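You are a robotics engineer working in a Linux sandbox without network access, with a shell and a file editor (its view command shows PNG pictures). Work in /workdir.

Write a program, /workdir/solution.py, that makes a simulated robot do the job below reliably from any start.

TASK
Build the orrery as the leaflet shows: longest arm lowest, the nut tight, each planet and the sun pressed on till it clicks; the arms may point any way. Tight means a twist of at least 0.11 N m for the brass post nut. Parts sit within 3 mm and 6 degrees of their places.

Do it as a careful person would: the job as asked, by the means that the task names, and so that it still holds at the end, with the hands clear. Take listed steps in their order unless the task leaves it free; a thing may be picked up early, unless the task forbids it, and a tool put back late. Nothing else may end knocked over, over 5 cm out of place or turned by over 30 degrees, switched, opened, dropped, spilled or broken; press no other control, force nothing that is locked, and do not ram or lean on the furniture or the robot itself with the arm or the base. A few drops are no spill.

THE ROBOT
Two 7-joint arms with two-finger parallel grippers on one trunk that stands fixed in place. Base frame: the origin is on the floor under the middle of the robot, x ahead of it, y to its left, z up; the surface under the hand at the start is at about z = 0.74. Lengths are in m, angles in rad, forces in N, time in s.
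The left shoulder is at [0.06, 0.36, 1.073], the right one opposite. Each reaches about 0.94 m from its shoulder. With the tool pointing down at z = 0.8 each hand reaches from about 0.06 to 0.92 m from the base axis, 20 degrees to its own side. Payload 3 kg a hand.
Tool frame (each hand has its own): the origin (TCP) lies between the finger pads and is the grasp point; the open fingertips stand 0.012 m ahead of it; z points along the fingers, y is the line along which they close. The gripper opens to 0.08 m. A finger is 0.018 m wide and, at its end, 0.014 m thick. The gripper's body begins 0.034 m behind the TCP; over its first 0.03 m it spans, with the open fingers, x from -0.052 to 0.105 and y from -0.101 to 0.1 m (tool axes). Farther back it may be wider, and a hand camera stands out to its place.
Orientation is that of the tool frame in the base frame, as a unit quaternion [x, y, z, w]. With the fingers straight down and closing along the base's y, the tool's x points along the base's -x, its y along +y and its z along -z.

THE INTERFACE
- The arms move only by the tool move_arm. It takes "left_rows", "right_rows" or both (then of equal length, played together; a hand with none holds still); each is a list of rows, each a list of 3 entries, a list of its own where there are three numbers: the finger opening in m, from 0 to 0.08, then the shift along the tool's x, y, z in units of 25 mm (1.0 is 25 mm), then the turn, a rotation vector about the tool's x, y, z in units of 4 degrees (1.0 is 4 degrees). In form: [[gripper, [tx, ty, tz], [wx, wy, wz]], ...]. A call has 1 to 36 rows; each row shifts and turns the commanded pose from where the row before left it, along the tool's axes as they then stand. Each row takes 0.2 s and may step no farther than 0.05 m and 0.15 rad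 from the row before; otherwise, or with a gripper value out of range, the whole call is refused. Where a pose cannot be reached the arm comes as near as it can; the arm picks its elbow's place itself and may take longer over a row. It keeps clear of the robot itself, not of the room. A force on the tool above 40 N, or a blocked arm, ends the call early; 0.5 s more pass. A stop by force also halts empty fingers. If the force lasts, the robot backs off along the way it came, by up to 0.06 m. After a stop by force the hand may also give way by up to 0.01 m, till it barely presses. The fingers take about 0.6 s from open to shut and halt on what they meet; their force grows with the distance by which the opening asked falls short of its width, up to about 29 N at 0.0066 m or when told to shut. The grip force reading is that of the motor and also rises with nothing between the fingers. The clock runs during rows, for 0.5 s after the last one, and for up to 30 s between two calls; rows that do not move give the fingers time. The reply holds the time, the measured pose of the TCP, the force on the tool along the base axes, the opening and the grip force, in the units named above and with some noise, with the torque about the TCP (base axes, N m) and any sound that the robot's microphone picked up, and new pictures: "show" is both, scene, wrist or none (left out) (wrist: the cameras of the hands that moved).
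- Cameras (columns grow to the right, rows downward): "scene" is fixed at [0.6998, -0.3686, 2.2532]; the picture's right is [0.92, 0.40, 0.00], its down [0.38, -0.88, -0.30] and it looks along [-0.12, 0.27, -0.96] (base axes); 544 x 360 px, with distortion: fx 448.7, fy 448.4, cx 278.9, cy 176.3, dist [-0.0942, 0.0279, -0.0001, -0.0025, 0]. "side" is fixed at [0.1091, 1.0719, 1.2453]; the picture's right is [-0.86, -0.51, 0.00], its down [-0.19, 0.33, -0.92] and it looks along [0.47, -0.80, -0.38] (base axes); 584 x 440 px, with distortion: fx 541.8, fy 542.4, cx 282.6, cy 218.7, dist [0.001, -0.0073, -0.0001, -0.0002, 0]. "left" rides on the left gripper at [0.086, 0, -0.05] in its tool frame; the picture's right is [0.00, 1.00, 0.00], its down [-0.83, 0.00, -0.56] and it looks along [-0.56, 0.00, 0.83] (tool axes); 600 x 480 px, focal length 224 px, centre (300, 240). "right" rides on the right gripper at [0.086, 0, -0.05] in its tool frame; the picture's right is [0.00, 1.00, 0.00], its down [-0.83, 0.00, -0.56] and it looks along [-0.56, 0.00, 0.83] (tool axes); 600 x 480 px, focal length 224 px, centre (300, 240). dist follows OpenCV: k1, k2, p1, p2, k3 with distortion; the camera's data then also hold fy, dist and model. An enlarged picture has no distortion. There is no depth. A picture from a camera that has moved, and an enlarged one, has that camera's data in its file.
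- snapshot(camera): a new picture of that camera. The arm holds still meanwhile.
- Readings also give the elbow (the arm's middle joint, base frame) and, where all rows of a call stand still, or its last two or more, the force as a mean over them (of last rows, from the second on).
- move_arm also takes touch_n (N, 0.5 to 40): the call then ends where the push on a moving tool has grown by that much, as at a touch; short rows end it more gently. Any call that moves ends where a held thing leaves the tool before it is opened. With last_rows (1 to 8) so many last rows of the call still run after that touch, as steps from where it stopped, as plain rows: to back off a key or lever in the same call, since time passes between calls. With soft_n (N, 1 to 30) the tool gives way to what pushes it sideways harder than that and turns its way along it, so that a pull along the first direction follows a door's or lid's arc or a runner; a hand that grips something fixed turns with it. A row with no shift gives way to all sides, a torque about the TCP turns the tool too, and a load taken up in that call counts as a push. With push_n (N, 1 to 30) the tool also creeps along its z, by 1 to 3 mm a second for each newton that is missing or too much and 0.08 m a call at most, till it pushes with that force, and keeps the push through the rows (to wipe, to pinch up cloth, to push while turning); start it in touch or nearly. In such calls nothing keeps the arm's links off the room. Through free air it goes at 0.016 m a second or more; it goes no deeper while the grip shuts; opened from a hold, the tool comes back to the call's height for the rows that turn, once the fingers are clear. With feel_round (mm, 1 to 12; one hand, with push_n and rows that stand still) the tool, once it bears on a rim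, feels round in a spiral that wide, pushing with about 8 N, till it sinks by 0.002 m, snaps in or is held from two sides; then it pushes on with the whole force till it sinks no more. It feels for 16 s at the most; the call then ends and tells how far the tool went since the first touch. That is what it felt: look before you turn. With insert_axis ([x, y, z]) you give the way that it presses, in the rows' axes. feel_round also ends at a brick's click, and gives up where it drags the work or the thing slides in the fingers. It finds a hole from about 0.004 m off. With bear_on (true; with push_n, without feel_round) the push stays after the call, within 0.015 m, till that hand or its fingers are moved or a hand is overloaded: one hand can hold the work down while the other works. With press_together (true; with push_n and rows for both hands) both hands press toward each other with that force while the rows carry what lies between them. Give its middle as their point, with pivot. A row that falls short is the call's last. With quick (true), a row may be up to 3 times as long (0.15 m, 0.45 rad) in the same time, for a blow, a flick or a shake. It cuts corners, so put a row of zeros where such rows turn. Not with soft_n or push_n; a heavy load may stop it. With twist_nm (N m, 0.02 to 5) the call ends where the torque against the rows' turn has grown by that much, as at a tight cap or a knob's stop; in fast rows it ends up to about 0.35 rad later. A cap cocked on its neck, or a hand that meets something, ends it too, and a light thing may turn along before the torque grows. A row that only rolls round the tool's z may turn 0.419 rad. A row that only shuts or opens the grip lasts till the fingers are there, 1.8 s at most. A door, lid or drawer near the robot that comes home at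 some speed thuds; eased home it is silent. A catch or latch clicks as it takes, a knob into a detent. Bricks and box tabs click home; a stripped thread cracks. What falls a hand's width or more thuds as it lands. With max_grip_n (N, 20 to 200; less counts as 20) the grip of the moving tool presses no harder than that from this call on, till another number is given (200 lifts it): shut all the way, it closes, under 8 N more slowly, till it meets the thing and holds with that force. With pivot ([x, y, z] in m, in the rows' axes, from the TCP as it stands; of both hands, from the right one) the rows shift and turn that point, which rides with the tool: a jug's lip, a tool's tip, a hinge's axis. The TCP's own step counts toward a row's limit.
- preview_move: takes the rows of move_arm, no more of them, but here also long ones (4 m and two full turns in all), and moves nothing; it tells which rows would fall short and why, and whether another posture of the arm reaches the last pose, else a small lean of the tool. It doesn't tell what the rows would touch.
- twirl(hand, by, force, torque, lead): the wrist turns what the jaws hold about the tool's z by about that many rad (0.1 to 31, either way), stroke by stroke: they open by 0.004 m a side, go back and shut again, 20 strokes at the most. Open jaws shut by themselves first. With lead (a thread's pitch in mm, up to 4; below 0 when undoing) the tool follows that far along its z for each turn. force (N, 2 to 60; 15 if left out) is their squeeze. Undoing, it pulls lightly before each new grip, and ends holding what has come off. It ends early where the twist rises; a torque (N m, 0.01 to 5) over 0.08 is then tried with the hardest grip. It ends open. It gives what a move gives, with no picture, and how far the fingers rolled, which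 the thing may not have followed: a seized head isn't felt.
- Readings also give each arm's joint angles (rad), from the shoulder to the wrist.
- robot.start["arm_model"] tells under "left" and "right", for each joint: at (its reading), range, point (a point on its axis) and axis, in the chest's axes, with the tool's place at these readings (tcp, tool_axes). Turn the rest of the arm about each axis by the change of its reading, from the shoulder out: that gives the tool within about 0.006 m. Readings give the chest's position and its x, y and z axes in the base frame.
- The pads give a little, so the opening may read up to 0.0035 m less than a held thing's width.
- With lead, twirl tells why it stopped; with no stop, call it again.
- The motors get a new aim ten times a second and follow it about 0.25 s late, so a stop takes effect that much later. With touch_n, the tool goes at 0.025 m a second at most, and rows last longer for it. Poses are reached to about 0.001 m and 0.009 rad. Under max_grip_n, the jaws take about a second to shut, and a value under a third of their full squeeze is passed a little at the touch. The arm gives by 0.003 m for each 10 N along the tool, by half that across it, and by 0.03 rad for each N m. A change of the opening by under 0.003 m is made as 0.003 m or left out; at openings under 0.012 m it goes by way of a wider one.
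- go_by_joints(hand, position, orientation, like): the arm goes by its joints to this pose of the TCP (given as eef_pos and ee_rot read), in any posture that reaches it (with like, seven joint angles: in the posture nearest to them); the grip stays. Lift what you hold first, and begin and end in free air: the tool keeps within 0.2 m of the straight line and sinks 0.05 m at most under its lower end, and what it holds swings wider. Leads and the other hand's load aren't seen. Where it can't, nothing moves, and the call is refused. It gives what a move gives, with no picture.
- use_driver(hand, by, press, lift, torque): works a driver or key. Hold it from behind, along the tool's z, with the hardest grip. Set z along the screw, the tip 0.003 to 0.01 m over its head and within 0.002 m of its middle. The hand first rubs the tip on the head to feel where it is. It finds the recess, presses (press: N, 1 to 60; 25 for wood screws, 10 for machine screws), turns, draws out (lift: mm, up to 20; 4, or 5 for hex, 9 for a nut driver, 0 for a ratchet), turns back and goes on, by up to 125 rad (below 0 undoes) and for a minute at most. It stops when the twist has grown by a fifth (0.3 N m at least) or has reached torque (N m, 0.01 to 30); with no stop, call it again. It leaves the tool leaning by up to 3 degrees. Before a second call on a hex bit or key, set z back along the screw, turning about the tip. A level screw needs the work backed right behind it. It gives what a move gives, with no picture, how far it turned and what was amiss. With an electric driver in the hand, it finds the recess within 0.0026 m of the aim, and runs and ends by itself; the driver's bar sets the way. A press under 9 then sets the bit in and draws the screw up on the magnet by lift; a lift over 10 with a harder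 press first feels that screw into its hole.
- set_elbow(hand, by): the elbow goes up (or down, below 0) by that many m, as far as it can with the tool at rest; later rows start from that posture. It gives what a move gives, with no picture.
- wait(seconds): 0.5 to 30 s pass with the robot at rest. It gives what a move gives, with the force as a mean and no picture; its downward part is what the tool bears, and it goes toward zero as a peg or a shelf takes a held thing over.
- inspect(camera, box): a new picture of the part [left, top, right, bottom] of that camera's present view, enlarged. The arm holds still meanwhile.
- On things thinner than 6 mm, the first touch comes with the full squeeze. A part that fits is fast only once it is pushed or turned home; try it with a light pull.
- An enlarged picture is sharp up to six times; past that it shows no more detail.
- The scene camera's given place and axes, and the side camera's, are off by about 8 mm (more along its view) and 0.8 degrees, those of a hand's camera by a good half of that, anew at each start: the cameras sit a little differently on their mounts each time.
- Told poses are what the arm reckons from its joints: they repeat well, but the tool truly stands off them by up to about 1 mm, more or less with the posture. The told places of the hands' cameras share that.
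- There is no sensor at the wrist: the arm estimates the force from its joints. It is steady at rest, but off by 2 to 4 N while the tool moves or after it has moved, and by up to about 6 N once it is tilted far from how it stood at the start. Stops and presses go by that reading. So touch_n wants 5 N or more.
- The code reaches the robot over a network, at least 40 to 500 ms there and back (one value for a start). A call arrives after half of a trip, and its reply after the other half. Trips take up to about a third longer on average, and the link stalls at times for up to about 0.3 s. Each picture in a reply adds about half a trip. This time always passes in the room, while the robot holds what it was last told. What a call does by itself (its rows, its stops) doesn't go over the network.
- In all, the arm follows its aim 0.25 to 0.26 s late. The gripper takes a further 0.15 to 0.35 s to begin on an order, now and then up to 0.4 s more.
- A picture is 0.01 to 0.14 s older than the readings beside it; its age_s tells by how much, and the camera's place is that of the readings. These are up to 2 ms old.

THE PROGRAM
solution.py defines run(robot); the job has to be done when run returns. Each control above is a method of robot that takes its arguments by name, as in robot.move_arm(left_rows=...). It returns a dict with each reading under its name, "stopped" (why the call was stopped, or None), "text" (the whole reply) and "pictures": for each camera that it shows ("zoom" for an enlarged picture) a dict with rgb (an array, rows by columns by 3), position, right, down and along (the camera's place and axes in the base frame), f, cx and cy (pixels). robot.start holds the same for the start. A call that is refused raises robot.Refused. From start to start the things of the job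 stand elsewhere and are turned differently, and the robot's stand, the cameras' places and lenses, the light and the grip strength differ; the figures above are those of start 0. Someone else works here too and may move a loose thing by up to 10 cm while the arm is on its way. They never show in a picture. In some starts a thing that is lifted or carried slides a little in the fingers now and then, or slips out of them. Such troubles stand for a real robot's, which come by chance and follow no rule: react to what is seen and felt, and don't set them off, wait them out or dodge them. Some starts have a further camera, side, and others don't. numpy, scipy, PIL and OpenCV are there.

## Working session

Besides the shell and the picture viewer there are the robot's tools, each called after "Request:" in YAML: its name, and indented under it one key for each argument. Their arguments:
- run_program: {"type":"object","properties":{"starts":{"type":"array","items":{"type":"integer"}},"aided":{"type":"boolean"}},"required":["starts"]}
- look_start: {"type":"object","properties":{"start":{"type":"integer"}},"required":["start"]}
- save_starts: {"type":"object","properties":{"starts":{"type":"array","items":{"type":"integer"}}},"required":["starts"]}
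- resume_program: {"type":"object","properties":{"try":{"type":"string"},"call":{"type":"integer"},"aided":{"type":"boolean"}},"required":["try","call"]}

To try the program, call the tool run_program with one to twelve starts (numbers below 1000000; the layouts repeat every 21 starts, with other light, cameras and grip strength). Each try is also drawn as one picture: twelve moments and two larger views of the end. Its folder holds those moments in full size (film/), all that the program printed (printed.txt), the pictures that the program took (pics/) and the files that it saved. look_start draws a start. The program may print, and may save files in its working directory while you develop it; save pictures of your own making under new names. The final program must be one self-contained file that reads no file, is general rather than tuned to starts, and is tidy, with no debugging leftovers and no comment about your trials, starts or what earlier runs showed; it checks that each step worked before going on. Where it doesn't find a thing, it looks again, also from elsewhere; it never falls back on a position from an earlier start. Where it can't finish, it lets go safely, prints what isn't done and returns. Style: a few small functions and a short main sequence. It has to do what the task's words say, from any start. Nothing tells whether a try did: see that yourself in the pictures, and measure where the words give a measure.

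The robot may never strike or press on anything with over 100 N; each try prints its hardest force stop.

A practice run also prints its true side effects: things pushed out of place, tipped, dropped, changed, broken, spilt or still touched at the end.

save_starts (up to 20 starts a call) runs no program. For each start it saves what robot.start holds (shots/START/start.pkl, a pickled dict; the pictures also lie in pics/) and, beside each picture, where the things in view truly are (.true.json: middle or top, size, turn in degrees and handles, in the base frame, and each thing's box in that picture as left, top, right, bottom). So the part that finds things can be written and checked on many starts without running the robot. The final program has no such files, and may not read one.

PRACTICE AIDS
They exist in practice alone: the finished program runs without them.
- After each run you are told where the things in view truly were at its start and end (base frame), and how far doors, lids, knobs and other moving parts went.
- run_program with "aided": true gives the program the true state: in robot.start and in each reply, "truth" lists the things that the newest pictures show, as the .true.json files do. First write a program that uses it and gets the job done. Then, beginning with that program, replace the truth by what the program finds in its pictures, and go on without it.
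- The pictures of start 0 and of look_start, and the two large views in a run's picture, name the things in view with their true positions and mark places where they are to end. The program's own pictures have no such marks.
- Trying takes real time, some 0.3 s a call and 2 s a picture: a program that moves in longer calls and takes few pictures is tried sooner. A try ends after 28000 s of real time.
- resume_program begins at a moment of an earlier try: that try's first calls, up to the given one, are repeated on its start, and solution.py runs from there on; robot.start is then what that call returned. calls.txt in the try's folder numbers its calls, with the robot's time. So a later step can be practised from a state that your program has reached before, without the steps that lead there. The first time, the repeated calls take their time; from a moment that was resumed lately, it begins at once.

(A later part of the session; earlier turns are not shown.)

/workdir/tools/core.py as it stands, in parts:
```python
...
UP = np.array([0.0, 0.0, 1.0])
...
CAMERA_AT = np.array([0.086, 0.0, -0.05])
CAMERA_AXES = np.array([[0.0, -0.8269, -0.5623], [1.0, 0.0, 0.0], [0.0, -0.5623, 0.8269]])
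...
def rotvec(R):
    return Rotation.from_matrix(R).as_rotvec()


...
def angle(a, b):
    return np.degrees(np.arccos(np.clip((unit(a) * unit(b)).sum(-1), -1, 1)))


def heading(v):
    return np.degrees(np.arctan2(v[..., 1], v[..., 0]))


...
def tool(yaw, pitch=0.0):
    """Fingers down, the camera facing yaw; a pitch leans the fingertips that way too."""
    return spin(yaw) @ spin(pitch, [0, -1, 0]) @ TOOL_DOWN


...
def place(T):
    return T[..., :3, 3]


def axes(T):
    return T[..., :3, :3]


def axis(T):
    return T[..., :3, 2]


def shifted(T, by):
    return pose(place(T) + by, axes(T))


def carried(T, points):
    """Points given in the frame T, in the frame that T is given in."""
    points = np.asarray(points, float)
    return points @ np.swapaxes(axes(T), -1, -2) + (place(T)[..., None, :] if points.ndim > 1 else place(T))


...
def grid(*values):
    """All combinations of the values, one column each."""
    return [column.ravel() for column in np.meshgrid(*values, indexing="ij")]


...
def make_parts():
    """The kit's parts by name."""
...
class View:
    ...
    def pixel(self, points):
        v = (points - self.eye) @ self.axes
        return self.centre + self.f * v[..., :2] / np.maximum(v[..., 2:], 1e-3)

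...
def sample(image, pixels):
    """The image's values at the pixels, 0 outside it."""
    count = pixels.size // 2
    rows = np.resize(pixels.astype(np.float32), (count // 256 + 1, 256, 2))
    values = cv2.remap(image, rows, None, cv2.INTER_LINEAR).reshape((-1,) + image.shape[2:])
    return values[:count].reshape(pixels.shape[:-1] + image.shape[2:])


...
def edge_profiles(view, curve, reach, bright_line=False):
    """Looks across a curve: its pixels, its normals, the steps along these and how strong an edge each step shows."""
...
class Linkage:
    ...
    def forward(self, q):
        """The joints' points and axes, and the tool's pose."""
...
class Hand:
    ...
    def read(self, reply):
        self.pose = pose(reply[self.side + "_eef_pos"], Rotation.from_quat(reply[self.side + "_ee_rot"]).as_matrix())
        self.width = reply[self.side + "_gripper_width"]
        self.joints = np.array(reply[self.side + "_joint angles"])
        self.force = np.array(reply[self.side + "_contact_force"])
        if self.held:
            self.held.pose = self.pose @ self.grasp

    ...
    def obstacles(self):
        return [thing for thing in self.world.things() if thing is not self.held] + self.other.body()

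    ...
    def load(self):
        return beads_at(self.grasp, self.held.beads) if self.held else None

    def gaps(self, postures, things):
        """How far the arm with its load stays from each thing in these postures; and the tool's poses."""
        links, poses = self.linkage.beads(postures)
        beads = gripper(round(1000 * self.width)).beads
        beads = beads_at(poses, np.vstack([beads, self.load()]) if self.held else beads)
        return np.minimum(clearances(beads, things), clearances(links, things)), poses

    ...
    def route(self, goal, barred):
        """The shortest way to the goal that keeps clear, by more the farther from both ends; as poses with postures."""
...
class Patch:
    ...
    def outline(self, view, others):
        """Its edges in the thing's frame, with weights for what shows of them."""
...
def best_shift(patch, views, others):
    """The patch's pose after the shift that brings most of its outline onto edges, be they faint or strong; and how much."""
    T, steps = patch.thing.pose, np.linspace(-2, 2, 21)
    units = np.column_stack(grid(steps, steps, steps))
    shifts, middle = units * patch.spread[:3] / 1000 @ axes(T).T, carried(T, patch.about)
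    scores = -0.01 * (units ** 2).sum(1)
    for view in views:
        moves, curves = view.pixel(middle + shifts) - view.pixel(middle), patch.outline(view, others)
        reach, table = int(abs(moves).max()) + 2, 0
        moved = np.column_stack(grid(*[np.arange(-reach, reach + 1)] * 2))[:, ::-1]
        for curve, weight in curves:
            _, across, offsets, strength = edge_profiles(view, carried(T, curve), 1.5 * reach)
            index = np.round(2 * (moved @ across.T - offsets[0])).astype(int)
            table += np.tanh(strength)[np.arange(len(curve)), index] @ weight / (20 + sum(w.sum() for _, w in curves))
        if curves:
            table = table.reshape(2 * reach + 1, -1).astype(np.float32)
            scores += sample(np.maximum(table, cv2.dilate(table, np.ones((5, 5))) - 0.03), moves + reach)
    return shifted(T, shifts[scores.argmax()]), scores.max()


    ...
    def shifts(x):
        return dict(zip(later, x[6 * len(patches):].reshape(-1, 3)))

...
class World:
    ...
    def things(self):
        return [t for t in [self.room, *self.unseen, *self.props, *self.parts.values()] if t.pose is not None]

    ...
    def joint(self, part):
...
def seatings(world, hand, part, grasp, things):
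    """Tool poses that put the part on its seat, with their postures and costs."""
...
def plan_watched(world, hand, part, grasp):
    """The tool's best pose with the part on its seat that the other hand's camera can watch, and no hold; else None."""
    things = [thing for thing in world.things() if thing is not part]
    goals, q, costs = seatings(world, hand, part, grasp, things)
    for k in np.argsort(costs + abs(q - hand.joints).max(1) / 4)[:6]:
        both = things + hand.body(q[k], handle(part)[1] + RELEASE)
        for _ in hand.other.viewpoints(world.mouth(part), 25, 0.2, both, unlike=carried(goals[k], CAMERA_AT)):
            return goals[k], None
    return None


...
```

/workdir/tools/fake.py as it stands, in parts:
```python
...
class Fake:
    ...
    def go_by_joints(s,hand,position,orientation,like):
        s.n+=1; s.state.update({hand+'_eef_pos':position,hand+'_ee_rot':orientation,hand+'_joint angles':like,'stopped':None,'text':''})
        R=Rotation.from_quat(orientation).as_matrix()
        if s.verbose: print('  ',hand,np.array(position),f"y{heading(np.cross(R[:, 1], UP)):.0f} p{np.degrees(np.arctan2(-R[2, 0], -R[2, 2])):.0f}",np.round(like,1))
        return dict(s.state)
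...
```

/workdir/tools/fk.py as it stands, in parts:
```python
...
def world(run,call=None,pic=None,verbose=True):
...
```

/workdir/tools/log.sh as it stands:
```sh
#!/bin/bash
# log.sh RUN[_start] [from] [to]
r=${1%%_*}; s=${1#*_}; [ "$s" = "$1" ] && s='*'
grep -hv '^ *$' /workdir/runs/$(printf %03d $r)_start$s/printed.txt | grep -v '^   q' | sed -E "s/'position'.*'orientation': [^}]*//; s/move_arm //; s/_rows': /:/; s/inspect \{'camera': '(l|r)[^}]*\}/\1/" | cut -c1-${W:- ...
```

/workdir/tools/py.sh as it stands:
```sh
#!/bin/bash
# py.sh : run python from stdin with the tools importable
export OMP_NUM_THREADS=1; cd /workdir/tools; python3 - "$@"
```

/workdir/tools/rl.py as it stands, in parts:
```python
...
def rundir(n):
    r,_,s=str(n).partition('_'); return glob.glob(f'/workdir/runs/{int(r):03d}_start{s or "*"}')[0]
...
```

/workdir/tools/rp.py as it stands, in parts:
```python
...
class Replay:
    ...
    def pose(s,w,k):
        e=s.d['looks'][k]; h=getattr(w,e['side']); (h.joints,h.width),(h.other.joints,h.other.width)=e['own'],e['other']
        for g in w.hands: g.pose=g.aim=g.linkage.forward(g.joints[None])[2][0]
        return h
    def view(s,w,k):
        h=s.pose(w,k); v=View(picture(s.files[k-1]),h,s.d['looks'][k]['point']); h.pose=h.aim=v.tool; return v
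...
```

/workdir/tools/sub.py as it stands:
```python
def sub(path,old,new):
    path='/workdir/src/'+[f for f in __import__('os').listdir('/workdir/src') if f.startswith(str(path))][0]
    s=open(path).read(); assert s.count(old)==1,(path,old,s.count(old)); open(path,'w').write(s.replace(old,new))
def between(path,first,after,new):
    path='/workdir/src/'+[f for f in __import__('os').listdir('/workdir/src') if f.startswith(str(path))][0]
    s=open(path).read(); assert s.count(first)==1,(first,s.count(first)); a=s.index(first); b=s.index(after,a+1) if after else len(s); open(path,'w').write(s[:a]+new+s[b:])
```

```bash
cd /workdir && cat tools/rp.py tools/fk.py tools/mk.py exp/full.py tools/story.sh tools/gist.sh tools/brief.sh tools/sub.py
```

```text
"""replay: R=Replay('39_1'); w=R.world(pic); v=R.view(w,pic)"""
from sv import *
class Replay:
    def __init__(s,run):
        s.run=run; s.d=pickle.load(open(rundir(run)+'/log.pkl','rb')); s.files=[f for f in pics(run) if f.endswith('zoom.png')]; s.truth=s.d['truth']; s.files=s.files[-max(s.d['looks']):]
    def world(s,k):
        w=World(Stub(s.d['start'])); e=s.d['looks'][k]; d=e['state']
        for n,(T,f) in d['parts'].items(): w.parts[n].pose=None if T is None else np.array(T); w.parts[n].fitted=f
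        for p,T in zip(w.props,d['props']): p.pose=T
        w.corner=np.array(d['corner']); w.room=make_room(*w.corner[:2]); w.unseen=[]; w.truth=s.truth
        for h in w.hands: h.mount,h.cast=np.array(d['mount'][h.side]),np.array(d['cast'][h.side])
        for side,name,grasp in e['held']:
            h=getattr(w,side); h.held,h.grasp=w.parts[name],grasp
        s.pose(w,k); return w
    def pose(s,w,k):
        e=s.d['looks'][k]; h=getattr(w,e['side']); (h.joints,h.width),(h.other.joints,h.other.width)=e['own'],e['other']
        for g in w.hands: g.pose=g.aim=g.linkage.forward(g.joints[None])[2][0]
        return h
    def view(s,w,k):
        h=s.pose(w,k); v=View(picture(s.files[k-1]),h,s.d['looks'][k]['point']); h.pose=h.aim=v.tool; return v
def show(ims,cols,scale=1,labels=None): montage(ims,cols,'/workdir/view/a.png',scale,labels=labels)
"""offline world from a saved state with the Fake robot: w=world('49_1',925)"""
from fake import *
import glob
def world(run,call=None,pic=None,verbose=True):
    r,_,s=run.partition('_'); d=pickle.load(open(glob.glob(f'/workdir/runs/{int(r):03d}_start{s}')[0]+'/log.pkl','rb'))
    st=d['states'][call] if call else d['looks'][pic or max(d['looks'])]['state']
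    w=World(Fake(int(s)%21,verbose))
    for n,(T,f) in st['parts'].items(): w.parts[n].pose=None if T is None else np.array(T); w.parts[n].fitted=f
    for p,T in zip(w.props,st['props']): p.pose=None if T is None else np.array(T)
    w.corner=np.array(st['corner']); w.room=make_room(*w.corner[:2]); w.unseen=[]; w.d=d
    for h in w.hands: put(h,h.home)
    return w
def put(h,T,width=None):
    q=h.linkage.solve(T[None])[0][0]; v=h.robot.verbose; h.robot.verbose=False
    if width is not None: h.robot.state[h.side+'_gripper_width']=width
    h.read(h.robot.go_by_joints(h.side,place(T).tolist(),Rotation.from_matrix(axes(T)).as_quat().tolist(),q.tolist())); h.aim=h.pose; h.robot.verbose=v
"""mk.py [RUN_START CALL] [python lines...]: builds solution.py with exp/full.py, resuming from a saved state."""
import sys,os,pickle,glob,numpy as np
a=sys.argv[1:]; cfg=''
def plain(x):
    if isinstance(x,dict): return {k:plain(v) for k,v in x.items()}
    if isinstance(x,(list,tuple)): return [plain(v) for v in x]
    return x.tolist() if isinstance(x,(np.ndarray,np.generic)) else x
if a and a[0][0].isdigit():
    r,_,s=a[0].partition('_'); d=pickle.load(open(glob.glob(f'/workdir/runs/{int(r):03d}_start{s or "*"}')[0]+'/log.pkl','rb'))
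    cfg=f"STATE={plain(d['states'][int(a[1])])!r}; BASE={a[1]}\n"; a=a[2:]
open('/workdir/exp/cur.py','w').write(open('/workdir/exp/full.py').read().replace('#CONFIG',cfg+'\n'.join(a)))
os.system('/workdir/tools/build.sh cur')
def save_state(w):
    return dict(parts={n:(p.pose,p.fitted) for n,p in w.parts.items()},props=[p.pose for p in w.props],corner=w.corner,mount={h.side:h.mount for h in w.hands},cast={h.side:h.cast for h in w.hands})
def load_state(w,d):
    for n,(T,f) in d['parts'].items(): w.parts[n].pose=None if T is None else np.array(T); w.parts[n].fitted=f
    for p,T in zip(w.props,d['props']): p.pose=None if T is None else np.array(T)
    w.corner=np.array(d['corner']); w.room=make_room(*w.corner[:2]); w.unseen=[]
    for h in w.hands: h.mount,h.cast=np.array(d['mount'][h.side]),np.array(d['cast'][h.side])
STATE=None; STEPS=ORDER; BASE=0; EACH=330
LAST={}
def spy(name,tell):
    f=globals()[name]
    def g(*a,**k):
        r=f(*a,**k); tell(r,*a,**k); return r
    globals()[name]=g
def mm(v,n=1): return np.round(1000*np.asarray(v),n)
def tell_watch(r,w,h,afresh=False):
    _,m,l=offset(w,h.held); print('miss' if not afresh else 'miss*',mm(m-w.joint(h.held).depth*UP,2),round(l,1),'w%.2f'%LAST['match'],mm(w.skew) if afresh else '')
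def tell_seat(r,w,p):
    _,m,l=offset(w,p); print('seated','%.4f'%r,mm(m),round(l,1),'w%.2f'%LAST['match'])
spy('refine',lambda r,*a,**k:LAST.update(match=r[1])); spy('search',lambda r,*a,**k:LAST.update(mark=r[1]))
spy('find_both',lambda r,*a:print('base %.2f'%r)); spy('watch',tell_watch); spy('height_over_seat',tell_seat)
spy('find_held',lambda r,p,*a:print('held',round(angle(axis(r),axis(p.pose)),1),mm(place(r)-place(p.pose))))
spy('look_closely',lambda r,w,p:print('close',p.name,r,'%.2f'%LAST['mark'],np.round(place(p.pose),3),round(angle(axis(p.pose),UP))))
spy('review',lambda r,w:print('dial',np.round(place(w.stand.pose)[:2],4),[round(heading(p.pose[:3,0])) for p in w.parts.values() if p.kind=='arm' and p.fitted]))
spy('find_hole',lambda r,*a:print('hole',r is not None)); spy('lay_down',lambda r,*a:print('LAID'))
spy('nudge',lambda r,w,p:print('NUDGED',p.name))
_put_on=put_on
def put_on(w,h,goal,hold):
    if h.held.kind=='planet' and hold is None: print('SOLO')
    return _put_on(w,h,goal,hold)
#CONFIG
def go(robot):
    w=World(robot); robot.n=BASE; states={}; looks={}
    look=Hand.look
    def keep(h,point,span):
        v=look(h,point,span); looks[robot.pic]=dict(side=h.side,own=(h.joints,h.width),other=(h.other.joints,h.other.width),depth=v.f/v.scale,point=point,state=save_state(w),held=[(k.side,k.held.name,k.grasp) for k in w.hands if k.held]); return v
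    Hand.look=keep
    try:
        if STATE: load_state(w,STATE)
        else: prepare(w); print('STOCK missing',[n for n,p in w.parts.items() if p.pose is None])
        for name in STEPS:
            if w.parts[name].fitted: continue
            states[robot.n]=save_state(w); print('STEP',name,'at call',robot.n); robot.limit=robot.n+EACH+150*(name==ORDER[0])
            build(w,w.parts[name])
        states[robot.n]=save_state(w); print('DONE at call',robot.n); robot.limit=1e9; withdraw(w)
    finally:
        import resource; print('RSS',resource.getrusage(0).ru_maxrss//1024,'CPU',round(_time.process_time()))
        pickle.dump(dict(states=states,looks=looks,start={k:v for k,v in robot.start.items() if k!='pictures'},truth=robot.truth),open('log.pkl','wb'))
#!/bin/bash
# story.sh RUN_START : steps, setbacks, sounds and stops only
W=360 /workdir/tools/log.sh $1 | sed -E "s/\['stops so far[^]]*\]//; s/, 'stops so far[^']*'//" | grep -v " twir " | grep "^STEP\|^Trying\|^SOLO\|^NUDGED\|^LAID\|^STOCK\|^FAILED\|^CRASH\|^DONE\|^RSS\|heard\|stopped\|REFUSED" | grep -v "heard: snap'" | sed -E "s/^#([0-9]+).* ([LR]) (go_b|move|twir).*\[.(heard: [a-z, ]*|stopped).*/@\1\2 \4/; s/^STEP (.*) at call /|\1 /; s/Trying again: /!/; s/heard: //; s/^#([0-9]+) REFUSED.*/@\1 refused/; s/ the / /g; s/!the /!/; s/ in fingers//" | uniq -c | sed -E 's/^ *1 //; s/^ *([0-9]+) /\1x /' | tr '\n' ' '; echo
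#!/bin/bash
# gist.sh RUN : only the non-call lines, one line per step
W=200 /workdir/tools/log.sh $1 | sed -E "s/^#([0-9]+).*\[('.*)\]$/@\1 \2/" | grep -v "^#\|^arm${2:+\\|$2}" | tr '\n' ';' | sed 's/STEP/\nSTEP/g; s/  */ /g; s/\[ /[/g'; echo
#!/bin/bash
# brief.sh RUN from to : compact log
W=260 /workdir/tools/log.sh $1 | grep -v "^arm\|pic" | sed -E "s/\{.touch_n.: ([0-9]+)\}/T\1/; s/ t=[0-9]+//; s/  +/ /g; s/, /,/g; s/\b0\.([0-9]{3})[0-9]/.\1/g; s/ go_b/ go/; s/ move / /" | cut -c1-170 | sed -n "${2:-1},${3:-\$}p"
def sub(path,old,new):
    path='/workdir/src/'+[f for f in __import__('os').listdir('/workdir/src') if f.startswith(str(path))][0]
    s=open(path).read(); assert s.count(old)==1,(path,old,s.count(old)); open(path,'w').write(s.replace(old,new))
def between(path,first,after,new):
    path='/workdir/src/'+[f for f in __import__('os').listdir('/workdir/src') if f.startswith(str(path))][0]
    s=open(path).read(); assert s.count(first)==1,(first,s.count(first)); a=s.index(first); b=s.index(after,a+1) if after else len(s); open(path,'w').write(s[:a]+new+s[b:])
```

```bash
cd /workdir && ls runs | tail -30 && tail -20 runs/056_start19/printed.txt | cut -c1-260
```

```text
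053_start3
053_start4
054_start0
054_start2
054_start3
054_start4
055_start0
055_start12
055_start13
055_start22
055_start23
055_start24
055_start25
055_start5
055_start6
055_start7
055_start8
055_start9
056_start10
056_start11
056_start14
056_start15
056_start16
056_start17
056_start18
056_start19
056_start20
056_start42
056_start45
056_start49
#206 pic85 left  
#207 t=404 L go_b  [0.3859, 0.0187, 1.0311] y-0 p30 F [-1, -1, 1] w 0.0215  
#208 pic86 left  
seated 0.0014 [-0.7  0.8  1.4] 2.8 w0.82
STEP saturn arm at call 208
#209 t=409 L go_b  [0.7655, 0.4129, 0.9669] y-0 p30 F [0, -2, 2] w 0.0215  
#210 pic87 left  
#211 t=413 L go_b  [0.854, 0.3985, 0.998] y-150 p-10 F [-2, -1, 1] w 0.0215  
#212 pic88 left  
close saturn arm True 0.93 [0.865 0.489 0.74 ] 0
#213 t=417 L move  [0.8539, 0.3984, 0.9982] y-150 p-10 F [-1, -1, 1] w 0.0274 cpu3 
#214 t=420 L go_b  [0.9031, 0.3292, 0.8904] y-47 p22 F [1, -1, 2] w 0.0274  
#215 t=423 L move {'touch_n': 9} [0.9029, 0.3296, 0.8308] y-47 p22 F [0, 0, 2] w 0.0274  
#216 t=424 L move  [0.9029, 0.3296, 0.8306] y-47 p22 F [0, 0, 1] w 0.0104  
#217 t=428 L move {'touch_n': 12} [0.9033, 0.3292, 0.8904] y-47 p22 F [-1, -1, 1] w 0.0104  
#218 t=430 L go_b  [0.8331, 0.3288, 0.9005] y-47 p22 F [1, -1, 1] w 0.0104  
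#219 t=433 L go_b  [0.4503, 0.1478, 0.9931] y180 p23 F [0, 1, 1] w 0.0104  
#220 t=436 R go_b  [0.5736, -0.0058, 0.9977] y75 p40 F [1, -1, -1] w 0.0211  
#221 pic89 left  
#222 pic90 right  
```

```bash
cd /workdir && tools/py.sh <<'E'
from rp import *
import glob
C=inv(pose(CAMERA_AT,CAMERA_AXES)); parts=make_parts()
for run in ['56_%d'%s for s in (10,11,14,15,16,17,18,20,42,45,49)]+['55_12']:
    d=pickle.load(open(rundir(run)+'/log.pkl','rb')); last=None; out=[]
    for k,e in sorted(d['looks'].items()):
        for side,name,grasp in e['held']:
            if name.endswith('arm') and (name,side)!=last:
                v=carried(C@grasp,np.zeros(3)); out.append('%s %.2f %.2f'%(name[:3],v[0]/v[2],v[1]/v[2]))
            last=(name,side)
    print(run,' | '.join(out))
E
```

```text
56_10 nep 1.21 -0.12 | ura 1.14 -0.08 | sat 1.00 -0.04 | jup -0.81 0.00 | mar -0.65 0.01 | ear 0.56 0.07 | ven -0.44 0.12 | mer 0.32 0.16
56_11 nep -1.21 -0.11 | ura 1.13 -0.09 | sat 0.99 -0.05 | jup 0.81 0.00 | mar 1.52 0.05 | ear 0.56 0.06 | ven -0.45 0.09 | mer -0.22 0.53
56_14 nep 1.21 -0.12 | ura -1.14 -0.09 | sat 1.00 -0.05 | jup -0.86 -0.08 | mar -0.65 0.01 | ear 0.63 -0.06 | ven -0.44 0.12 | mer 0.32 0.16
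56_15 nep 1.21 -0.12 | ura 1.14 -0.08 | sat -1.00 -0.05 | jup -1.35 -0.34 | mar 0.66 0.00 | ear 0.56 0.06 | ven 0.45 0.12 | mer -0.43 0.06
56_16 nep 1.21 -0.11 | ura 1.13 -0.08 | sat 1.00 -0.05 | jup -0.75 0.17 | mar 0.65 0.01 | ear 0.56 0.07 | ven 0.44 0.11 | mer 0.32 0.16
56_17 nep 1.22 -0.12 | ura 1.12 -0.09 | sat 1.00 -0.05 | jup 0.81 -0.00 | mar 0.65 0.01 | ear 0.56 0.07 | ven 0.44 0.11 | mer 0.33 0.17
56_18 nep 1.21 -0.12 | ura 1.13 -0.09 | sat 1.00 -0.05 | jup -0.80 0.00 | mar 0.65 0.01 | ear 0.55 0.06 | ven -0.44 0.11 | mer -0.32 0.16
56_20 nep 1.21 -0.12 | ura 1.13 -0.08 | sat 1.00 -0.05 | jup 0.81 -0.00
56_42 nep 1.21 -0.12 | ura 1.14 -0.08 | sat 0.99 -0.05 | jup 0.81 -0.00 | mar -0.65 0.01 | ear 0.56 0.07 | ven 0.44 0.11 | mer 0.32 0.16
56_45 nep 1.21 -0.12 | ura -1.14 -0.09 | sat -1.00 -0.05 | jup -0.81 0.00 | mar -0.65 0.01 | ear 0.56 0.06 | ven -0.45 0.10 | mer 0.32 0.16
56_49 nep 1.21 -0.12 | ura 1.13 -0.09 | sat 1.00 -0.05 | jup -0.81 -0.00 | mar 0.65 0.01 | ear -0.56 0.06 | ven -0.45 0.12 | mer -0.32 0.16
55_12 nep -1.21 -0.11 | ura 1.15 -0.08 | sat 2.85 -0.67 | jup 0.81 0.00 | mar -0.65 0.01 | ear -0.79 -0.17 | ven 0.42 0.30 | mer -0.33 0.17
```

```bash
cd /workdir && for s in 10 11 14 15 16 17 18 42 45; do echo "== $s"; tools/story.sh 56_$s | cut -c1-1500; done
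```

```text
== 10
STOCK missing [] |neptune arm 59 LAID @120L stopped |uranus arm 146 |saturn arm 182 |jupiter arm 221 |mars arm 253 |earth arm 297 |venus arm 336 |mercury arm 375 |nut 408 |sun 459 |mars 507 |earth 571 LAID |venus 654 |mercury 712 LAID |neptune 780 |uranus 838 |saturn 891 @898R thud !fingers did not get saturn. LAID |jupiter 983 |ring 1050 DONE at call 1084 RSS 385 CPU 445 
== 11
STOCK missing [] |neptune arm 59 LAID |uranus arm 115 |saturn arm 154 |jupiter arm 184 @209R stopped |mars arm 243 |earth arm 280 |venus arm 316 |mercury arm 362 !mercury arm cannot be lined up. |nut 450 LAID @487L stopped |sun 528 |mars 576 LAID SOLO |earth 630 |venus 687 |mercury 752 LAID |neptune 833 |uranus 899 |saturn 966 |jupiter 1029 |ring 1091 DONE at call 1132 RSS 390 CPU 484 
== 14
STOCK missing [] |neptune arm 60 2x LAID |uranus arm 139 |saturn arm 170 |jupiter arm 213 |mars arm 248 |earth arm 278 |venus arm 329 |mercury arm 363 !left camera finds no clear view of [0.697 0.084 0.881]. !left camera finds no clear view of [0.698 0.084 0.881]. |nut 425 !nut has turned too far. LAID !fingers did not get nut. |sun 528 @539L stopped !left arm was stopped: stopped (left hand): force on tool passed its limit at 45 N (the readings are from after stop); commanded pose is now measured one. |mars 580 |earth 639 |venus 706 @717 refused @718 refused @720 refused @721 refused |mercury 768 LAID |neptune 839 |uranus 903 |saturn 983 LAID |jupiter 1073 |ring 1146 DONE at call 1178 RSS 396 CPU 441 
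== 15
STOCK missing [] |neptune arm 60 |uranus arm 103 |saturn arm 139 |jupiter arm 194 @205R stopped !jupiter arm has left fingers. LAID |mars arm 257 |earth arm 287 |venus arm 331 |mercury arm 369 @382R stopped !mercury arm has left fingers. 2x LAID |nut 441 @451 refused |sun 489 |mars 539 @548R stopped NUDGED mars @557R stopped |earth 610 LAID |venus 683 |mercury 745 4x !right hand finds no clear way to [0.455 0.176 0.816]. !mercury has turned too far. LAID SOLO |neptune 850 |uranus 916 |saturn 965 LAID |jupiter 1041 @1048L stopped 2x !jupiter did not click. |ring 1217 DONE at call 1247 RSS 390 CPU 514 
== 16
STOCK missing [] |neptune arm 59 |uranus arm 99 !uranus arm cannot be lined up. |saturn arm 185 @222 refused |jupiter arm 227 @240 refused |mars arm 275 |earth arm 315 |venus arm 351 |mercury arm 398 |nut 441 LAID |sun 517 |mars 568 |earth 623 |venus 673 @686 refused |mercury 760 LAID SOLO |neptune 824 |uranus 908 |saturn 980 |jupiter 1048 |ring 1116 DONE at call 1150 RSS 387 CPU 425 
== 17
STOCK missing [] |neptune arm 59 LAID !stand is not where it was. |uranus arm 128 |saturn arm 160 |jupiter arm 200 |mars arm 252 |earth arm 282 |venus arm 313 |mercury arm 345 |nut 378 |sun 427 |mars 484 |earth 548 |venus 602 |mercury 660 LAID |neptune 768 @776R stopped @784 refused @786 refused |uranus 834 |saturn 895 |jupiter 950 |ring 1009 DONE at call 1046 RSS 386 CPU 419 
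== 18
STOCK missing [] |neptune arm 59 LAID |uranus arm 119 LAID |saturn arm 176 LAID |jupiter arm 239 |mars arm 274 |earth arm 316 |venus arm 355 |mercury arm 390 |nut 425 @436 refused @438 refused @440 refused !right camera finds no clear view of [0.498 0.147 0.881]. 2x !right camera finds no clear view of [0.499 0.149 0.881]. LAID |sun 523 @534 refused |mars 580 !mars has turned too far. LAID @629R stopped !mars has left fingers. |earth 683 LAID !right hand finds no clear way to [0.451 0.073 0.865]. !right hand finds no clear way to [0.449 0.075 0.865]. !right hand finds no clear way to [0.449 0.075 0.856]. LAID !right hand finds no clear way to [0.449 0.075 0.856]. @745 refused @747 refused !right hand finds no clear way to [0.449 0.075 0.856]. @751 refused !right hand finds no clear way to [0.449 0.075 0.857]. LAID !right hand finds no clear way to [0.449 0.074 0.865]. !right hand finds no clear way to [0.449 0.074 0.856]. !right hand finds no clear way to [0.45  0.074 0.857]. LAID @802 refused !left hand finds no clear way to [0.425 0.116 0.94 ]. @810 refused @812 refused @815 refused !left hand finds no clear way to [0.425 0.118 0.94 ]. @823 refused !left hand finds no clear way to [0.426 0.116 0.94 ]. @829R stopped !earth has left fingers. !earth did not click. |venus 955 |mercury 1017 LAID |neptune 1090 |uranus 1154 |saturn 1213 |jupiter 1280 @1295L thud !jupiter has left fingers. LAID |ring 1380 DONE at call 1411 RSS 386 CPU 605 
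== 42
STOCK missing [] |neptune arm 59 LAID |uranus arm 112 |saturn arm 152 |jupiter arm 184 |mars arm 227 |earth arm 274 |venus arm 326 |mercury arm 357 |nut 388 |sun 448 @459 refused @461 refused |mars 502 |earth 562 |venus 618 @626R stopped @632 refused |mercury 677 LAID |neptune 767 !neptune did not click. !neptune has turned too far. @855R stopped LAID @878 refused @880 refused @882 refused @884 refused !right arm does not go to [0.219 0.109 0.856]. @890 refused @892 refused @894 refused !right hand finds no clear way to [0.22  0.106 0.864]. @900 refused @902 refused @904 refused @907 refused !right arm does not go to [0.221 0.108 0.855]. LAID |uranus 968 |saturn 1020 |jupiter 1077 |ring 1129 DONE at call 1164 RSS 385 CPU 439 
== 45
STOCK missing [] |neptune arm 59 |uranus arm 90 |saturn arm 121 |jupiter arm 163 |mars arm 210 |earth arm 248 |venus arm 292 |mercury arm 323 |nut 360 |sun 414 |mars 463 |earth 527 LAID |venus 599 |mercury 667 LAID SOLO |neptune 730 |uranus 789 |saturn 854 !saturn did not click. |jupiter 968 |ring 1037 DONE at call 1071 RSS 386 CPU 434 
```

```bash
cd /workdir && tools/py.sh <<'E'
from sub import *
between(45,"    for view in views:\n        moves, curves = view.pixel(middle + shifts)","    return shifted(T, shifts[scores.argmax()])",'''    for view in views:
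        moves, curves = view.pixel(middle + shifts) - view.pixel(middle), patch.outline(view, others)
        reach, table = int(abs(moves).max()) + 2, 0
        if not curves or reach > 100:
            continue
        moved = np.column_stack(grid(*[np.arange(-reach, reach + 1)] * 2))[:, ::-1]
        for curve, weight in curves:
            _, across, offsets, strength = edge_profiles(view, carried(T, curve), 1.5 * reach)
            index = np.round(2 * (moved @ across.T - offsets[0])).astype(int)
            table += np.tanh(strength)[np.arange(len(curve)), index] @ weight / (20 + sum(w.sum() for _, w in curves))
        table = table.reshape(2 * reach + 1, -1).astype(np.float32)
        scores += sample(np.maximum(table, cv2.dilate(table, np.ones((5, 5))) - 0.03), moves + reach)
''')
sub(60,'''    things = [thing for thing in world.things() if thing is not part]
    goals, q, costs = seatings(world, hand, part, grasp, things)
    for k in np.argsort(costs + abs(q''','''    things = [thing for thing in world.things() if thing is not part]
    tip = carried(inv(pose(CAMERA_AT, CAMERA_AXES)) @ grasp, world.joint(part).tip)
    if (abs(tip[:2]) > tip[2] * np.array([1.27, 0.95])).any():
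        return None
    goals, q, costs = seatings(world, hand, part, grasp, things)
    for k in np.argsort(costs + abs(q''')
sub(60,'''"""The tool's best pose with the part on its seat that the other hand's camera can watch, and no hold; else None."""''','''"""The tool's best pose with the part on its seat that both hands' cameras can watch, and no hold; else None."""''')
E
tools/brief.sh 56_14 | awk '/^#52[5-9]|^#53[0-9]|^#54[0-6]/'; grep -n "^#539" runs/056_start14/printed.txt | cut -c1-600
```

```text
#525 L go [.623,0.128,1.0128] y-30 p40 F [0,0,1] w 0.032 cpu2 
#527 L go [.742,0.16,1.0123] y-120 p40 F [0,0,-1] w 0.032 
#529 L go [.663,.295,.902] y-120 p30 F [2,-2,-1] w 0.032 
#531 L go [.610,.235,.917] y-0 p10 F [-1,-1,1] w 0.032 
#533 L [.610,.235,.917] y-0 p10 F [-1,-2,1] w 0.056 
#534 L go [0.628,.235,.822] y-105 p22 F [0,0,0] w 0.056 
#535 L T9 [.628,0.236,.762] y-105 p22 F [0,-1,-1] w 0.056 
#536 L [.628,0.236,.762] y-105 p22 F [0,-2,-2] w 0.038 
#537 L T12 [.627,.235,0.822] y-105 p22 F [0,0,-2] w 0.038 
#539 L go [.601,.216,.833] y-23 p-14 F [-3,-1,1] w 0.038 ['stopped (left hand): the force on the tool passed its limit at 45 N (the readings are from after the stop); the
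#541 L go [.601,.217,.984] y-23 p-14 F [0,0,0] w 0.038 
#542 L go [.638,.200,.939] y90 p-90 F [1,-1,1] w 0.038 
#543 R go [.638,.116,1.0193] y90 p60 F [-1,4,-1] w .029 
#545 R go [.339,-.380,1.1204] y-0 p-0 F [0,4,0] w .029 
#546 L go [.637,0.201,1.03] y90 p-90 F [2,0,1] w 0.038 
685:#539 t=1305 L go_b  [0.6015, 0.2166, 0.8336] y-23 p-14 F [-3, -1, 1] w 0.038  ['stopped (left hand): the force on the tool passed its limit at 45 N (the readings are from after the stop); the commanded pose is now the measured one']
```

```bash
cd /workdir && sed -n 535,542p runs/056_start14/calls.txt | cut -c1-420; tools/py.sh <<'E'
from fk import *
w=world('56_14',528)
for n,p in w.parts.items(): print(n,p.fitted,np.round(place(p.pose),3),round(heading(p.pose[:3,0])),round(angle(axis(p.pose),UP)))
print(w.corner,[np.round(place(p.pose),3) for p in w.props if p.pose is not None])
print([(k,e['side']) for k,e in w.d['looks'].items() if 215<k<240])
E
grep -n "^#53[0-9] pic\|^#54[0-9] pic" runs/056_start14/printed.txt
```

```text
535 1296.3 s move_arm
536 1298.2 s move_arm
537 1301.2 s move_arm
538 1301.3 s inspect
539 1305.1 s go_by_joints
540 1305.2 s inspect
541 1306.9 s go_by_joints
542 1310.0 s go_by_joints
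stand False [0.698 0.084 0.74 ] 0 0
neptune arm True [0.699 0.084 0.78 ] -179 3
neptune False [ 0.724 -0.39   0.751] 136 64
uranus arm True [0.698 0.084 0.791] -151 3
uranus False [0.724 0.244 0.751] 137 62
saturn arm True [0.698 0.084 0.802] 151 3
saturn False [ 0.798 -0.395  0.753] -61 120
jupiter arm True [0.699 0.085 0.813] -150 2
jupiter False [0.74  0.477 0.767] 177 57
mars arm True [0.698 0.084 0.824] 150 4
mars False [ 0.598 -0.183  0.757] 49 75
earth arm True [0.699 0.084 0.835] -150 3
earth False [0.47  0.286 0.753] -15 73
venus arm True [0.698 0.084 0.846] 1 1
venus False [ 0.875 -0.116  0.751] -123 66
mercury arm True [0.698 0.084 0.857] 140 2
mercury False [0.904 0.454 0.746] -30 79
nut True [0.698 0.085 0.87 ] 0 0
sun False [0.628 0.235 0.76 ] 30 1
ring False [ 0.772 -0.272  0.762] -180 1
[ 0.438 -0.534  0.74 ] [array([0.641, 0.432, 0.74 ]), array([ 0.653, -0.201,  0.74 ]), array([0.835, 0.134, 0.74 ]), array([0.645, 0.844, 0.74 ])]
[(216, 'left'), (217, 'right'), (218, 'left'), (219, 'right'), (220, 'left'), (221, 'right'), (222, 'left'), (223, 'right'), (224, 'left'), (225, 'right'), (226, 'left'), (227, 'right'), (228, 'left'), (229, 'right'), (230, 'left'), (231, 'right'), (232, 'left'), (233, 'right'), (234, 'left'), (235, 'left'), (236, 'left'), (237, 'right'), (238, 'right'), (239, 'left')]
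674:#530 pic187 left  
676:#532 pic188 left  
683:#538 pic189 left  
687:#540 pic190 left  
692:#544 pic191 right  
```

```bash
cd /workdir && cat tools/wrap.py 2>/dev/null | head -80; ls tools; cat tools/build.sh
```

```text
brief.sh
build.sh
cal1.py
cal2.py
cal3.py
cal_left0.npy
col1.py
core.py
det1.py
det2.py
dev.py
e.py
fake.py
fk.py
geo1.py
geo2.py
gist.sh
grip1.py
head1.py
head2.py
head3.py
head4.py
held.py
ik1.py
lib0.py
log.sh
mk.py
montage.py
ortho.py
pg.py
press.py
presses.py
py.sh
rl.py
rp.py
saved.py
show.py
shut.py
story.sh
sub.py
sv.py
t.py
t1.py
t2.py
t3.py
truth_table.py
vis0.py
wt.py
#!/bin/bash
# build.sh [experiment]  -> solution.py
cd /workdir
if [ -z "$1" ]; then cat src/*.py > solution.py; else cat src/*.py tools/dev.py exp/$1.py > solution.py; fi
cat src/*.py > tools/core.py
python3 -m py_compile solution.py
```

```bash
cd /workdir && tools/py.sh <<'E'
from fk import *
w=world('56_14',pic=189,verbose=True)
L=w.d['looks']; h=w.left
q0,q1=L[189]['own'][0],L[190]['own'][0]
print(q0,q1)
_,name,grasp=L[189]['held'][0]
h.held,h.grasp=w.parts[name],grasp
h.robot.state['left_gripper_width']=0.038
T=h.linkage.forward(q0[None])[2][0]
h.read(h.robot.go_by_joints('left',place(T).tolist(),Rotation.from_matrix(axes(T)).as_quat().tolist(),q0.tolist())); h.aim=h.pose
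goal=pose([.638,.2,.94],tool(90,-90))
way=list(h.route(goal,[]))
for T,q in way: print(np.round(place(T),3),np.round(q,2))
things=h.obstacles()
qq=np.linspace(q0,way[0][1],21)
g,P=h.gaps(qq,things)
for k in range(21): print(np.round(qq[k],2),np.round(place(P[k]),3),round(1000*g[:,k].min(),1),things[g[:,k].argmin()].name)
g,P=h.gaps(q1[None],things); print(np.round(place(P[0]),3),round(1000*g.min(),1),things[g[:,0].argmin()].name)
E
```

```text
[ 0.119  0.52   0.028  2.033  0.579  0.719 -2.154] [ 0.529  0.525 -0.276  1.974  0.14   0.913 -0.22 ]
   left [0.628 0.236 0.823] y-105 p22 [ 0.1  0.5  0.   2.   0.6  0.7 -2.2]
[0.638 0.2   0.94 ] [-0.09  0.61  0.    1.94  1.5   1.62  0.59]
[ 0.12  0.52  0.03  2.03  0.58  0.72 -2.15] [0.628 0.236 0.823] 30.0 room
[ 0.11  0.52  0.03  2.03  0.62  0.76 -2.02] [0.623 0.235 0.822] 30.0 room
[ 0.1   0.53  0.03  2.02  0.67  0.81 -1.88] [0.618 0.234 0.821] 30.0 room
[ 0.09  0.53  0.02  2.02  0.72  0.85 -1.74] [0.614 0.232 0.821] 30.0 room
[ 0.08  0.54  0.02  2.01  0.76  0.9  -1.6 ] [0.61  0.229 0.822] 30.0 room
[ 0.07  0.54  0.02  2.01  0.81  0.94 -1.47] [0.607 0.226 0.824] 29.3 saturn arm
[ 0.06  0.55  0.02  2.01  0.85  0.99 -1.33] [0.604 0.223 0.827] 30.0 room
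[ 0.05  0.55  0.02  2.    0.9   1.03 -1.19] [0.603 0.22  0.83 ] 30.0 room
[ 0.04  0.55  0.02  2.    0.95  1.08 -1.06] [0.601 0.216 0.835] 30.0 room
[ 0.03  0.56  0.02  1.99  0.99  1.12 -0.92] [0.601 0.213 0.84 ] 30.0 room
[ 0.02  0.56  0.01  1.99  1.04  1.17 -0.78] [0.601 0.209 0.846] 30.0 room
[ 0.    0.57  0.01  1.98  1.08  1.21 -0.64] [0.602 0.206 0.852] 30.0 room
[-0.01  0.57  0.01  1.98  1.13  1.26 -0.51] [0.604 0.203 0.859] 30.0 room
[-0.02  0.58  0.01  1.97  1.18  1.3  -0.37] [0.607 0.2   0.867] 30.0 room
[-0.03  0.58  0.01  1.97  1.22  1.35 -0.23] [0.61  0.198 0.876] 30.0 room
[-0.04  0.59  0.01  1.96  1.27  1.39 -0.1 ] [0.613 0.196 0.885] 30.0 room
[-0.05  0.59  0.01  1.96  1.31  1.44  0.04] [0.617 0.196 0.895] 30.0 room
[-0.06  0.59  0.    1.96  1.36  1.49  0.18] [0.622 0.195 0.906] 30.0 room
[-0.07  0.6   0.    1.95  1.41  1.53  0.32] [0.627 0.196 0.917] 30.0 room
[-0.08  0.6   0.    1.95  1.45  1.58  0.45] [0.632 0.198 0.928] 30.0 room
[-0.09  0.61  0.    1.94  1.5   1.62  0.59] [0.638 0.2   0.94 ] 30.0 room
[0.602 0.217 0.834] -3.1 mars arm
```

```bash
cd /workdir && cat tools/dev.py; tools/py.sh <<'E'
from fk import *
w=world('56_14',pic=189,verbose=False)
L=w.d['looks']; h=w.left
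q0,q1=L[189]['own'][0],L[190]['own'][0]
qg=np.array([-0.09,0.61,0.,1.94,1.5,1.62,0.59])
T1=h.linkage.forward(q1[None])[2][0]
for f in (0.3,0.35,0.385,0.42):
    T=h.linkage.forward((q0+f*(qg-q0))[None])[2][0]
    print(f,np.round(1000*(place(T)-place(T1)),1),np.round(np.degrees(rotvec(axes(inv(T)@T1))),1))
print(L[189]['side'],L[190]['side'],L[190]['held'][0][1], L[191]['other'])
E
```

```text
# ================= development harness (not part of the final program)
import pickle, time as _time
np.set_printoptions(precision=4, suppress=True, linewidth=170)
class Budget(BaseException): pass
class Spy:
    def __init__(s, robot):
        s._r = robot; s.n = 0; s.limit = 1e9; s.pic = 0; s.start = robot.start; s.Refused = robot.Refused; s.truth = {t['name']: t for t in robot.start.get('truth') or []}; s.t = robot.start['t']; s.cpu = _time.process_time()
    def __getattr__(s, name):
        f = getattr(s._r, name)
        def call(**kw):
            cpu = _time.process_time() - s.cpu; cpu = f'cpu{cpu:.0f}' if cpu > 2 else ''
            s.n += 1
            if s.n > s.limit: raise Budget()
            try: r = f(**kw)
            except s.Refused as e: print(f'#{s.n} REFUSED', name, e); raise
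            finally: s.cpu = _time.process_time()
            s.t = r.get('t', s.t); s.last = r
            for t in r.get('truth') or []: s.truth[t['name']] = t
            extra = [l for l in r['text'].split('\n') if not l.startswith(('t:', 'left_', 'right_', 'chest', 'left joints', 'right joints', 'truth', 'stops so far')) and 'times; it has' not in l and l.strip()]
            opts = {k: v for k, v in kw.items() if k not in ('hand', 'position', 'orientation', 'like', 'left_rows', 'right_rows')}
            if name in ('inspect', 'snapshot'):
                s.pic += 1; print(f'#{s.n} pic{s.pic}', kw['camera'], cpu, extra or '')
            elif 'left_eef_pos' in r:
                h = kw.get('hand') or ('left' if 'left_rows' in kw else 'right'); R = Rotation.from_quat(r[h + '_ee_rot']).as_matrix()
                yp = f"y{heading(np.cross(R[:, 1], UP)):.0f} p{np.degrees(np.arctan2(-R[2, 0], -R[2, 2])):.0f}"
                print(f'#{s.n} t={s.t:.0f}', h[0].upper(), name[:4], opts or '', r[h + '_eef_pos'], yp, 'F', np.round(r[h + '_contact_force']).astype(int).tolist(), 'w', r[h + '_gripper_width'], cpu, extra or '')
            else: print(f'#{s.n}', name, opts, extra)
            return r
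        return call
    def true(s, name):
        return next(t for n, t in s.truth.items() if name in n)
def quiet(): print(' ' * 2100)
def run(robot):
    try: go(Spy(robot))
    except (Failed, robot.Refused, Budget) as e: print('FAILED', repr(e))
    except Exception:
        import traceback; print('CRASH', traceback.format_exc()[-900:])
    finally: quiet()
0.3 [ 2.4  6.1 -7.6] [-36.8  24.8 -25.8]
0.35 [ 0.6  2.7 -4.2] [-41.8  22.5 -16.6]
0.385 [-0.3  0.2 -1.3] [-45.3  20.6 -10.4]
0.42 [-0.7 -2.2  2. ] [-48.8  18.6  -4.2]
left left sun (array([-0.113,  0.607,  0.026,  1.941,  1.485,  1.609,  0.595]), 0.038)
```

```bash
cd /workdir && tools/py.sh <<'E'
from fk import *
w=world('56_14',pic=189,verbose=False)
L=w.d['looks']; h=w.left
q0,q1=L[189]['own'][0],L[190]['own'][0]
qg=np.array([-0.09,0.61,0.,1.94,1.5,1.62,0.59])
T1=h.linkage.forward(q1[None])[2][0]
print(np.round(T1,3))
for f in np.arange(0,1.01,0.1):
    T=h.linkage.forward((q0+f*(qg-q0))[None])[2][0]
    print(round(f,1),np.round(1000*(place(T)-place(T1)),1),np.round(np.degrees(rotvec(axes(inv(T)@T1))),1), np.round(axis(T),2))
T0=h.linkage.forward(q0[None])[2][0]; Tg=h.linkage.forward(qg[None])[2][0]
print(np.degrees(rotvec(axes(inv(T0)@Tg))),np.degrees(rotvec(axes(inv(T0)@T1))))
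E
sed -n 683,692p runs/056_start14/printed.txt | cut -c1-300; ls runs/056_start14
```

```text
[[-0.896  0.382 -0.228  0.602]
 [ 0.371  0.924  0.091  0.217]
 [ 0.246 -0.003 -0.969  0.834]
 [ 0.     0.     0.     1.   ]]
0.0 [ 26.2  18.5 -11.2] [ -5.4  29.7 -83.5] [-0.09 -0.36 -0.93]
0.1 [ 16.1  16.6 -13.2] [-16.1  29.8 -63.8] [-0.14 -0.45 -0.88]
0.2 [  8.   12.2 -12. ] [-26.6  28.1 -44.5] [-0.18 -0.54 -0.83]
0.3 [ 2.4  6.1 -7.6] [-36.8  24.8 -25.8] [-0.2  -0.63 -0.75]
0.4 [-0.5 -0.8  0. ] [-46.8  19.8  -7.7] [-0.2  -0.71 -0.67]
0.5 [-0.5 -7.8 10.9] [-56.4  13.1   9.5] [-0.19 -0.79 -0.58]
0.6 [  2.4 -14.1  24.7] [-65.6   4.6  25.5] [-0.17 -0.86 -0.47]
0.7 [  8.  -18.7  41.3] [-74.2  -5.7  40.2] [-0.14 -0.92 -0.36]
0.8 [ 15.9 -21.1  60.5] [-82.  -18.   53.2] [-0.09 -0.97 -0.24]
0.9 [ 25.6 -20.4  81.8] [-88.5 -32.3  64.2] [-0.05 -0.99 -0.12]
1.0 [ 36.7 -16.4 104.9] [-93.5 -48.4  72.8] [ 0. -1.  0.]
[-95.257  18.63  141.23 ] [ -5.376  29.74  -83.531]
#538 pic189 left  
hole False
#539 t=1305 L go_b  [0.6015, 0.2166, 0.8336] y-23 p-14 F [-3, -1, 1] w 0.038  ['stopped (left hand): the force on the tool passed its limit at 45 N (the readings are from after the stop); the commanded pose is now the measured one']
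Trying again: the left arm was stopped: stopped (left hand): the force on the tool passed its limit at 45 N (the readings are from after the stop); the commanded pose is now the measured one.
#540 pic190 left  
hole False
#541 t=1307 L go_b  [0.6014, 0.2171, 0.9841] y-23 p-14 F [0, 0, 0] w 0.038  
#542 t=1310 L go_b  [0.6384, 0.2005, 0.9397] y90 p-90 F [1, -1, 1] w 0.038  
#543 t=1313 R go_b  [0.6382, 0.1168, 1.0193] y90 p60 F [-1, 4, -1] w 0.0292  
#544 pic191 right  
calls.txt
film
film.png
log.pkl
pics
printed.txt
solution.py
```

```bash
cd /workdir && cat runs/05[4-6]_start*/printed.txt | grep REFUSED | sed -E 's/^#[0-9]+ //; s/[0-9]+\.[0-9]+/N/g' | sort | uniq -c | sort -rn | cut -c1-330; echo; grep -h "go_b.*stopped" runs/0[3-5]*_start*/printed.txt | cut -c1-200
```

```text
     52 REFUSED go_by_joints it found no way there; nothing moved

#861 t=1794 R go_b  [0.5804, -0.2944, 0.8109] y45 p-33 F [1, -1, 0] w 0.0  ['stopped (right hand): the held thing left the tool; the commanded pose is now the measured one']
#278 t=549 R go_b  [0.3176, 0.0328, 1.0015] y-156 p-1 F [0, -2, -3] w 0.0  ['heard: thud, thud', 'stopped (right hand): the held thing left the tool; the commanded pose is now the measured one']
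#70 t=145 L go_b  [0.5954, 0.3408, 0.9241] y-90 p-0 F [1, 2, -1] w 0.0  ['stopped (left hand): the held thing left the tool; the commanded pose is now the measured one']
#1180 t=2148 L go_b  [0.4689, 0.2545, 0.8548] y105 p-91 F [-4, 4, 4] w 0.0162  ['heard: thud', 'stopped (right hand): the held thing left the tool; the commanded pose is now the measured one']
#209 t=453 L go_b  [0.4399, 0.4775, 0.8959] y17 p-0 F [0, -1, 0] w 0.0  ['stopped (left hand): the held thing left the tool; the commanded pose is now the measured one']
#539 t=1305 L go_b  [0.6015, 0.2166, 0.8336] y-23 p-14 F [-3, -1, 1] w 0.038  ['stopped (left hand): the force on the tool passed its limit at 45 N (the readings are from after the stop); the commande
#205 t=414 R go_b  [0.5507, -0.112, 0.9382] y-74 p0 F [-2, 4, 1] w 0.0  ['stopped (right hand): the held thing left the tool; the commanded pose is now the measured one']
#382 t=807 R go_b  [0.6089, -0.3559, 0.8708] y9 p-0 F [0, 2, -1] w 0.0  ['stopped (right hand): the held thing left the tool; the commanded pose is now the measured one']
#829 t=2125 R go_b  [0.3508, -0.3707, 1.125] y4 p0 F [1, 3, 1] w 0.0154 cpu3 ['stopped (left hand): the held thing left the tool; the commanded pose is now the measured one']
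#1295 t=3020 L go_b  [0.5195, 0.2457, 0.9441] y-30 p-6 F [-4, 0, 2] w 0.0  ['heard: thud', 'stopped (left hand): the held thing left the tool; the commanded pose is now the measured one']
```

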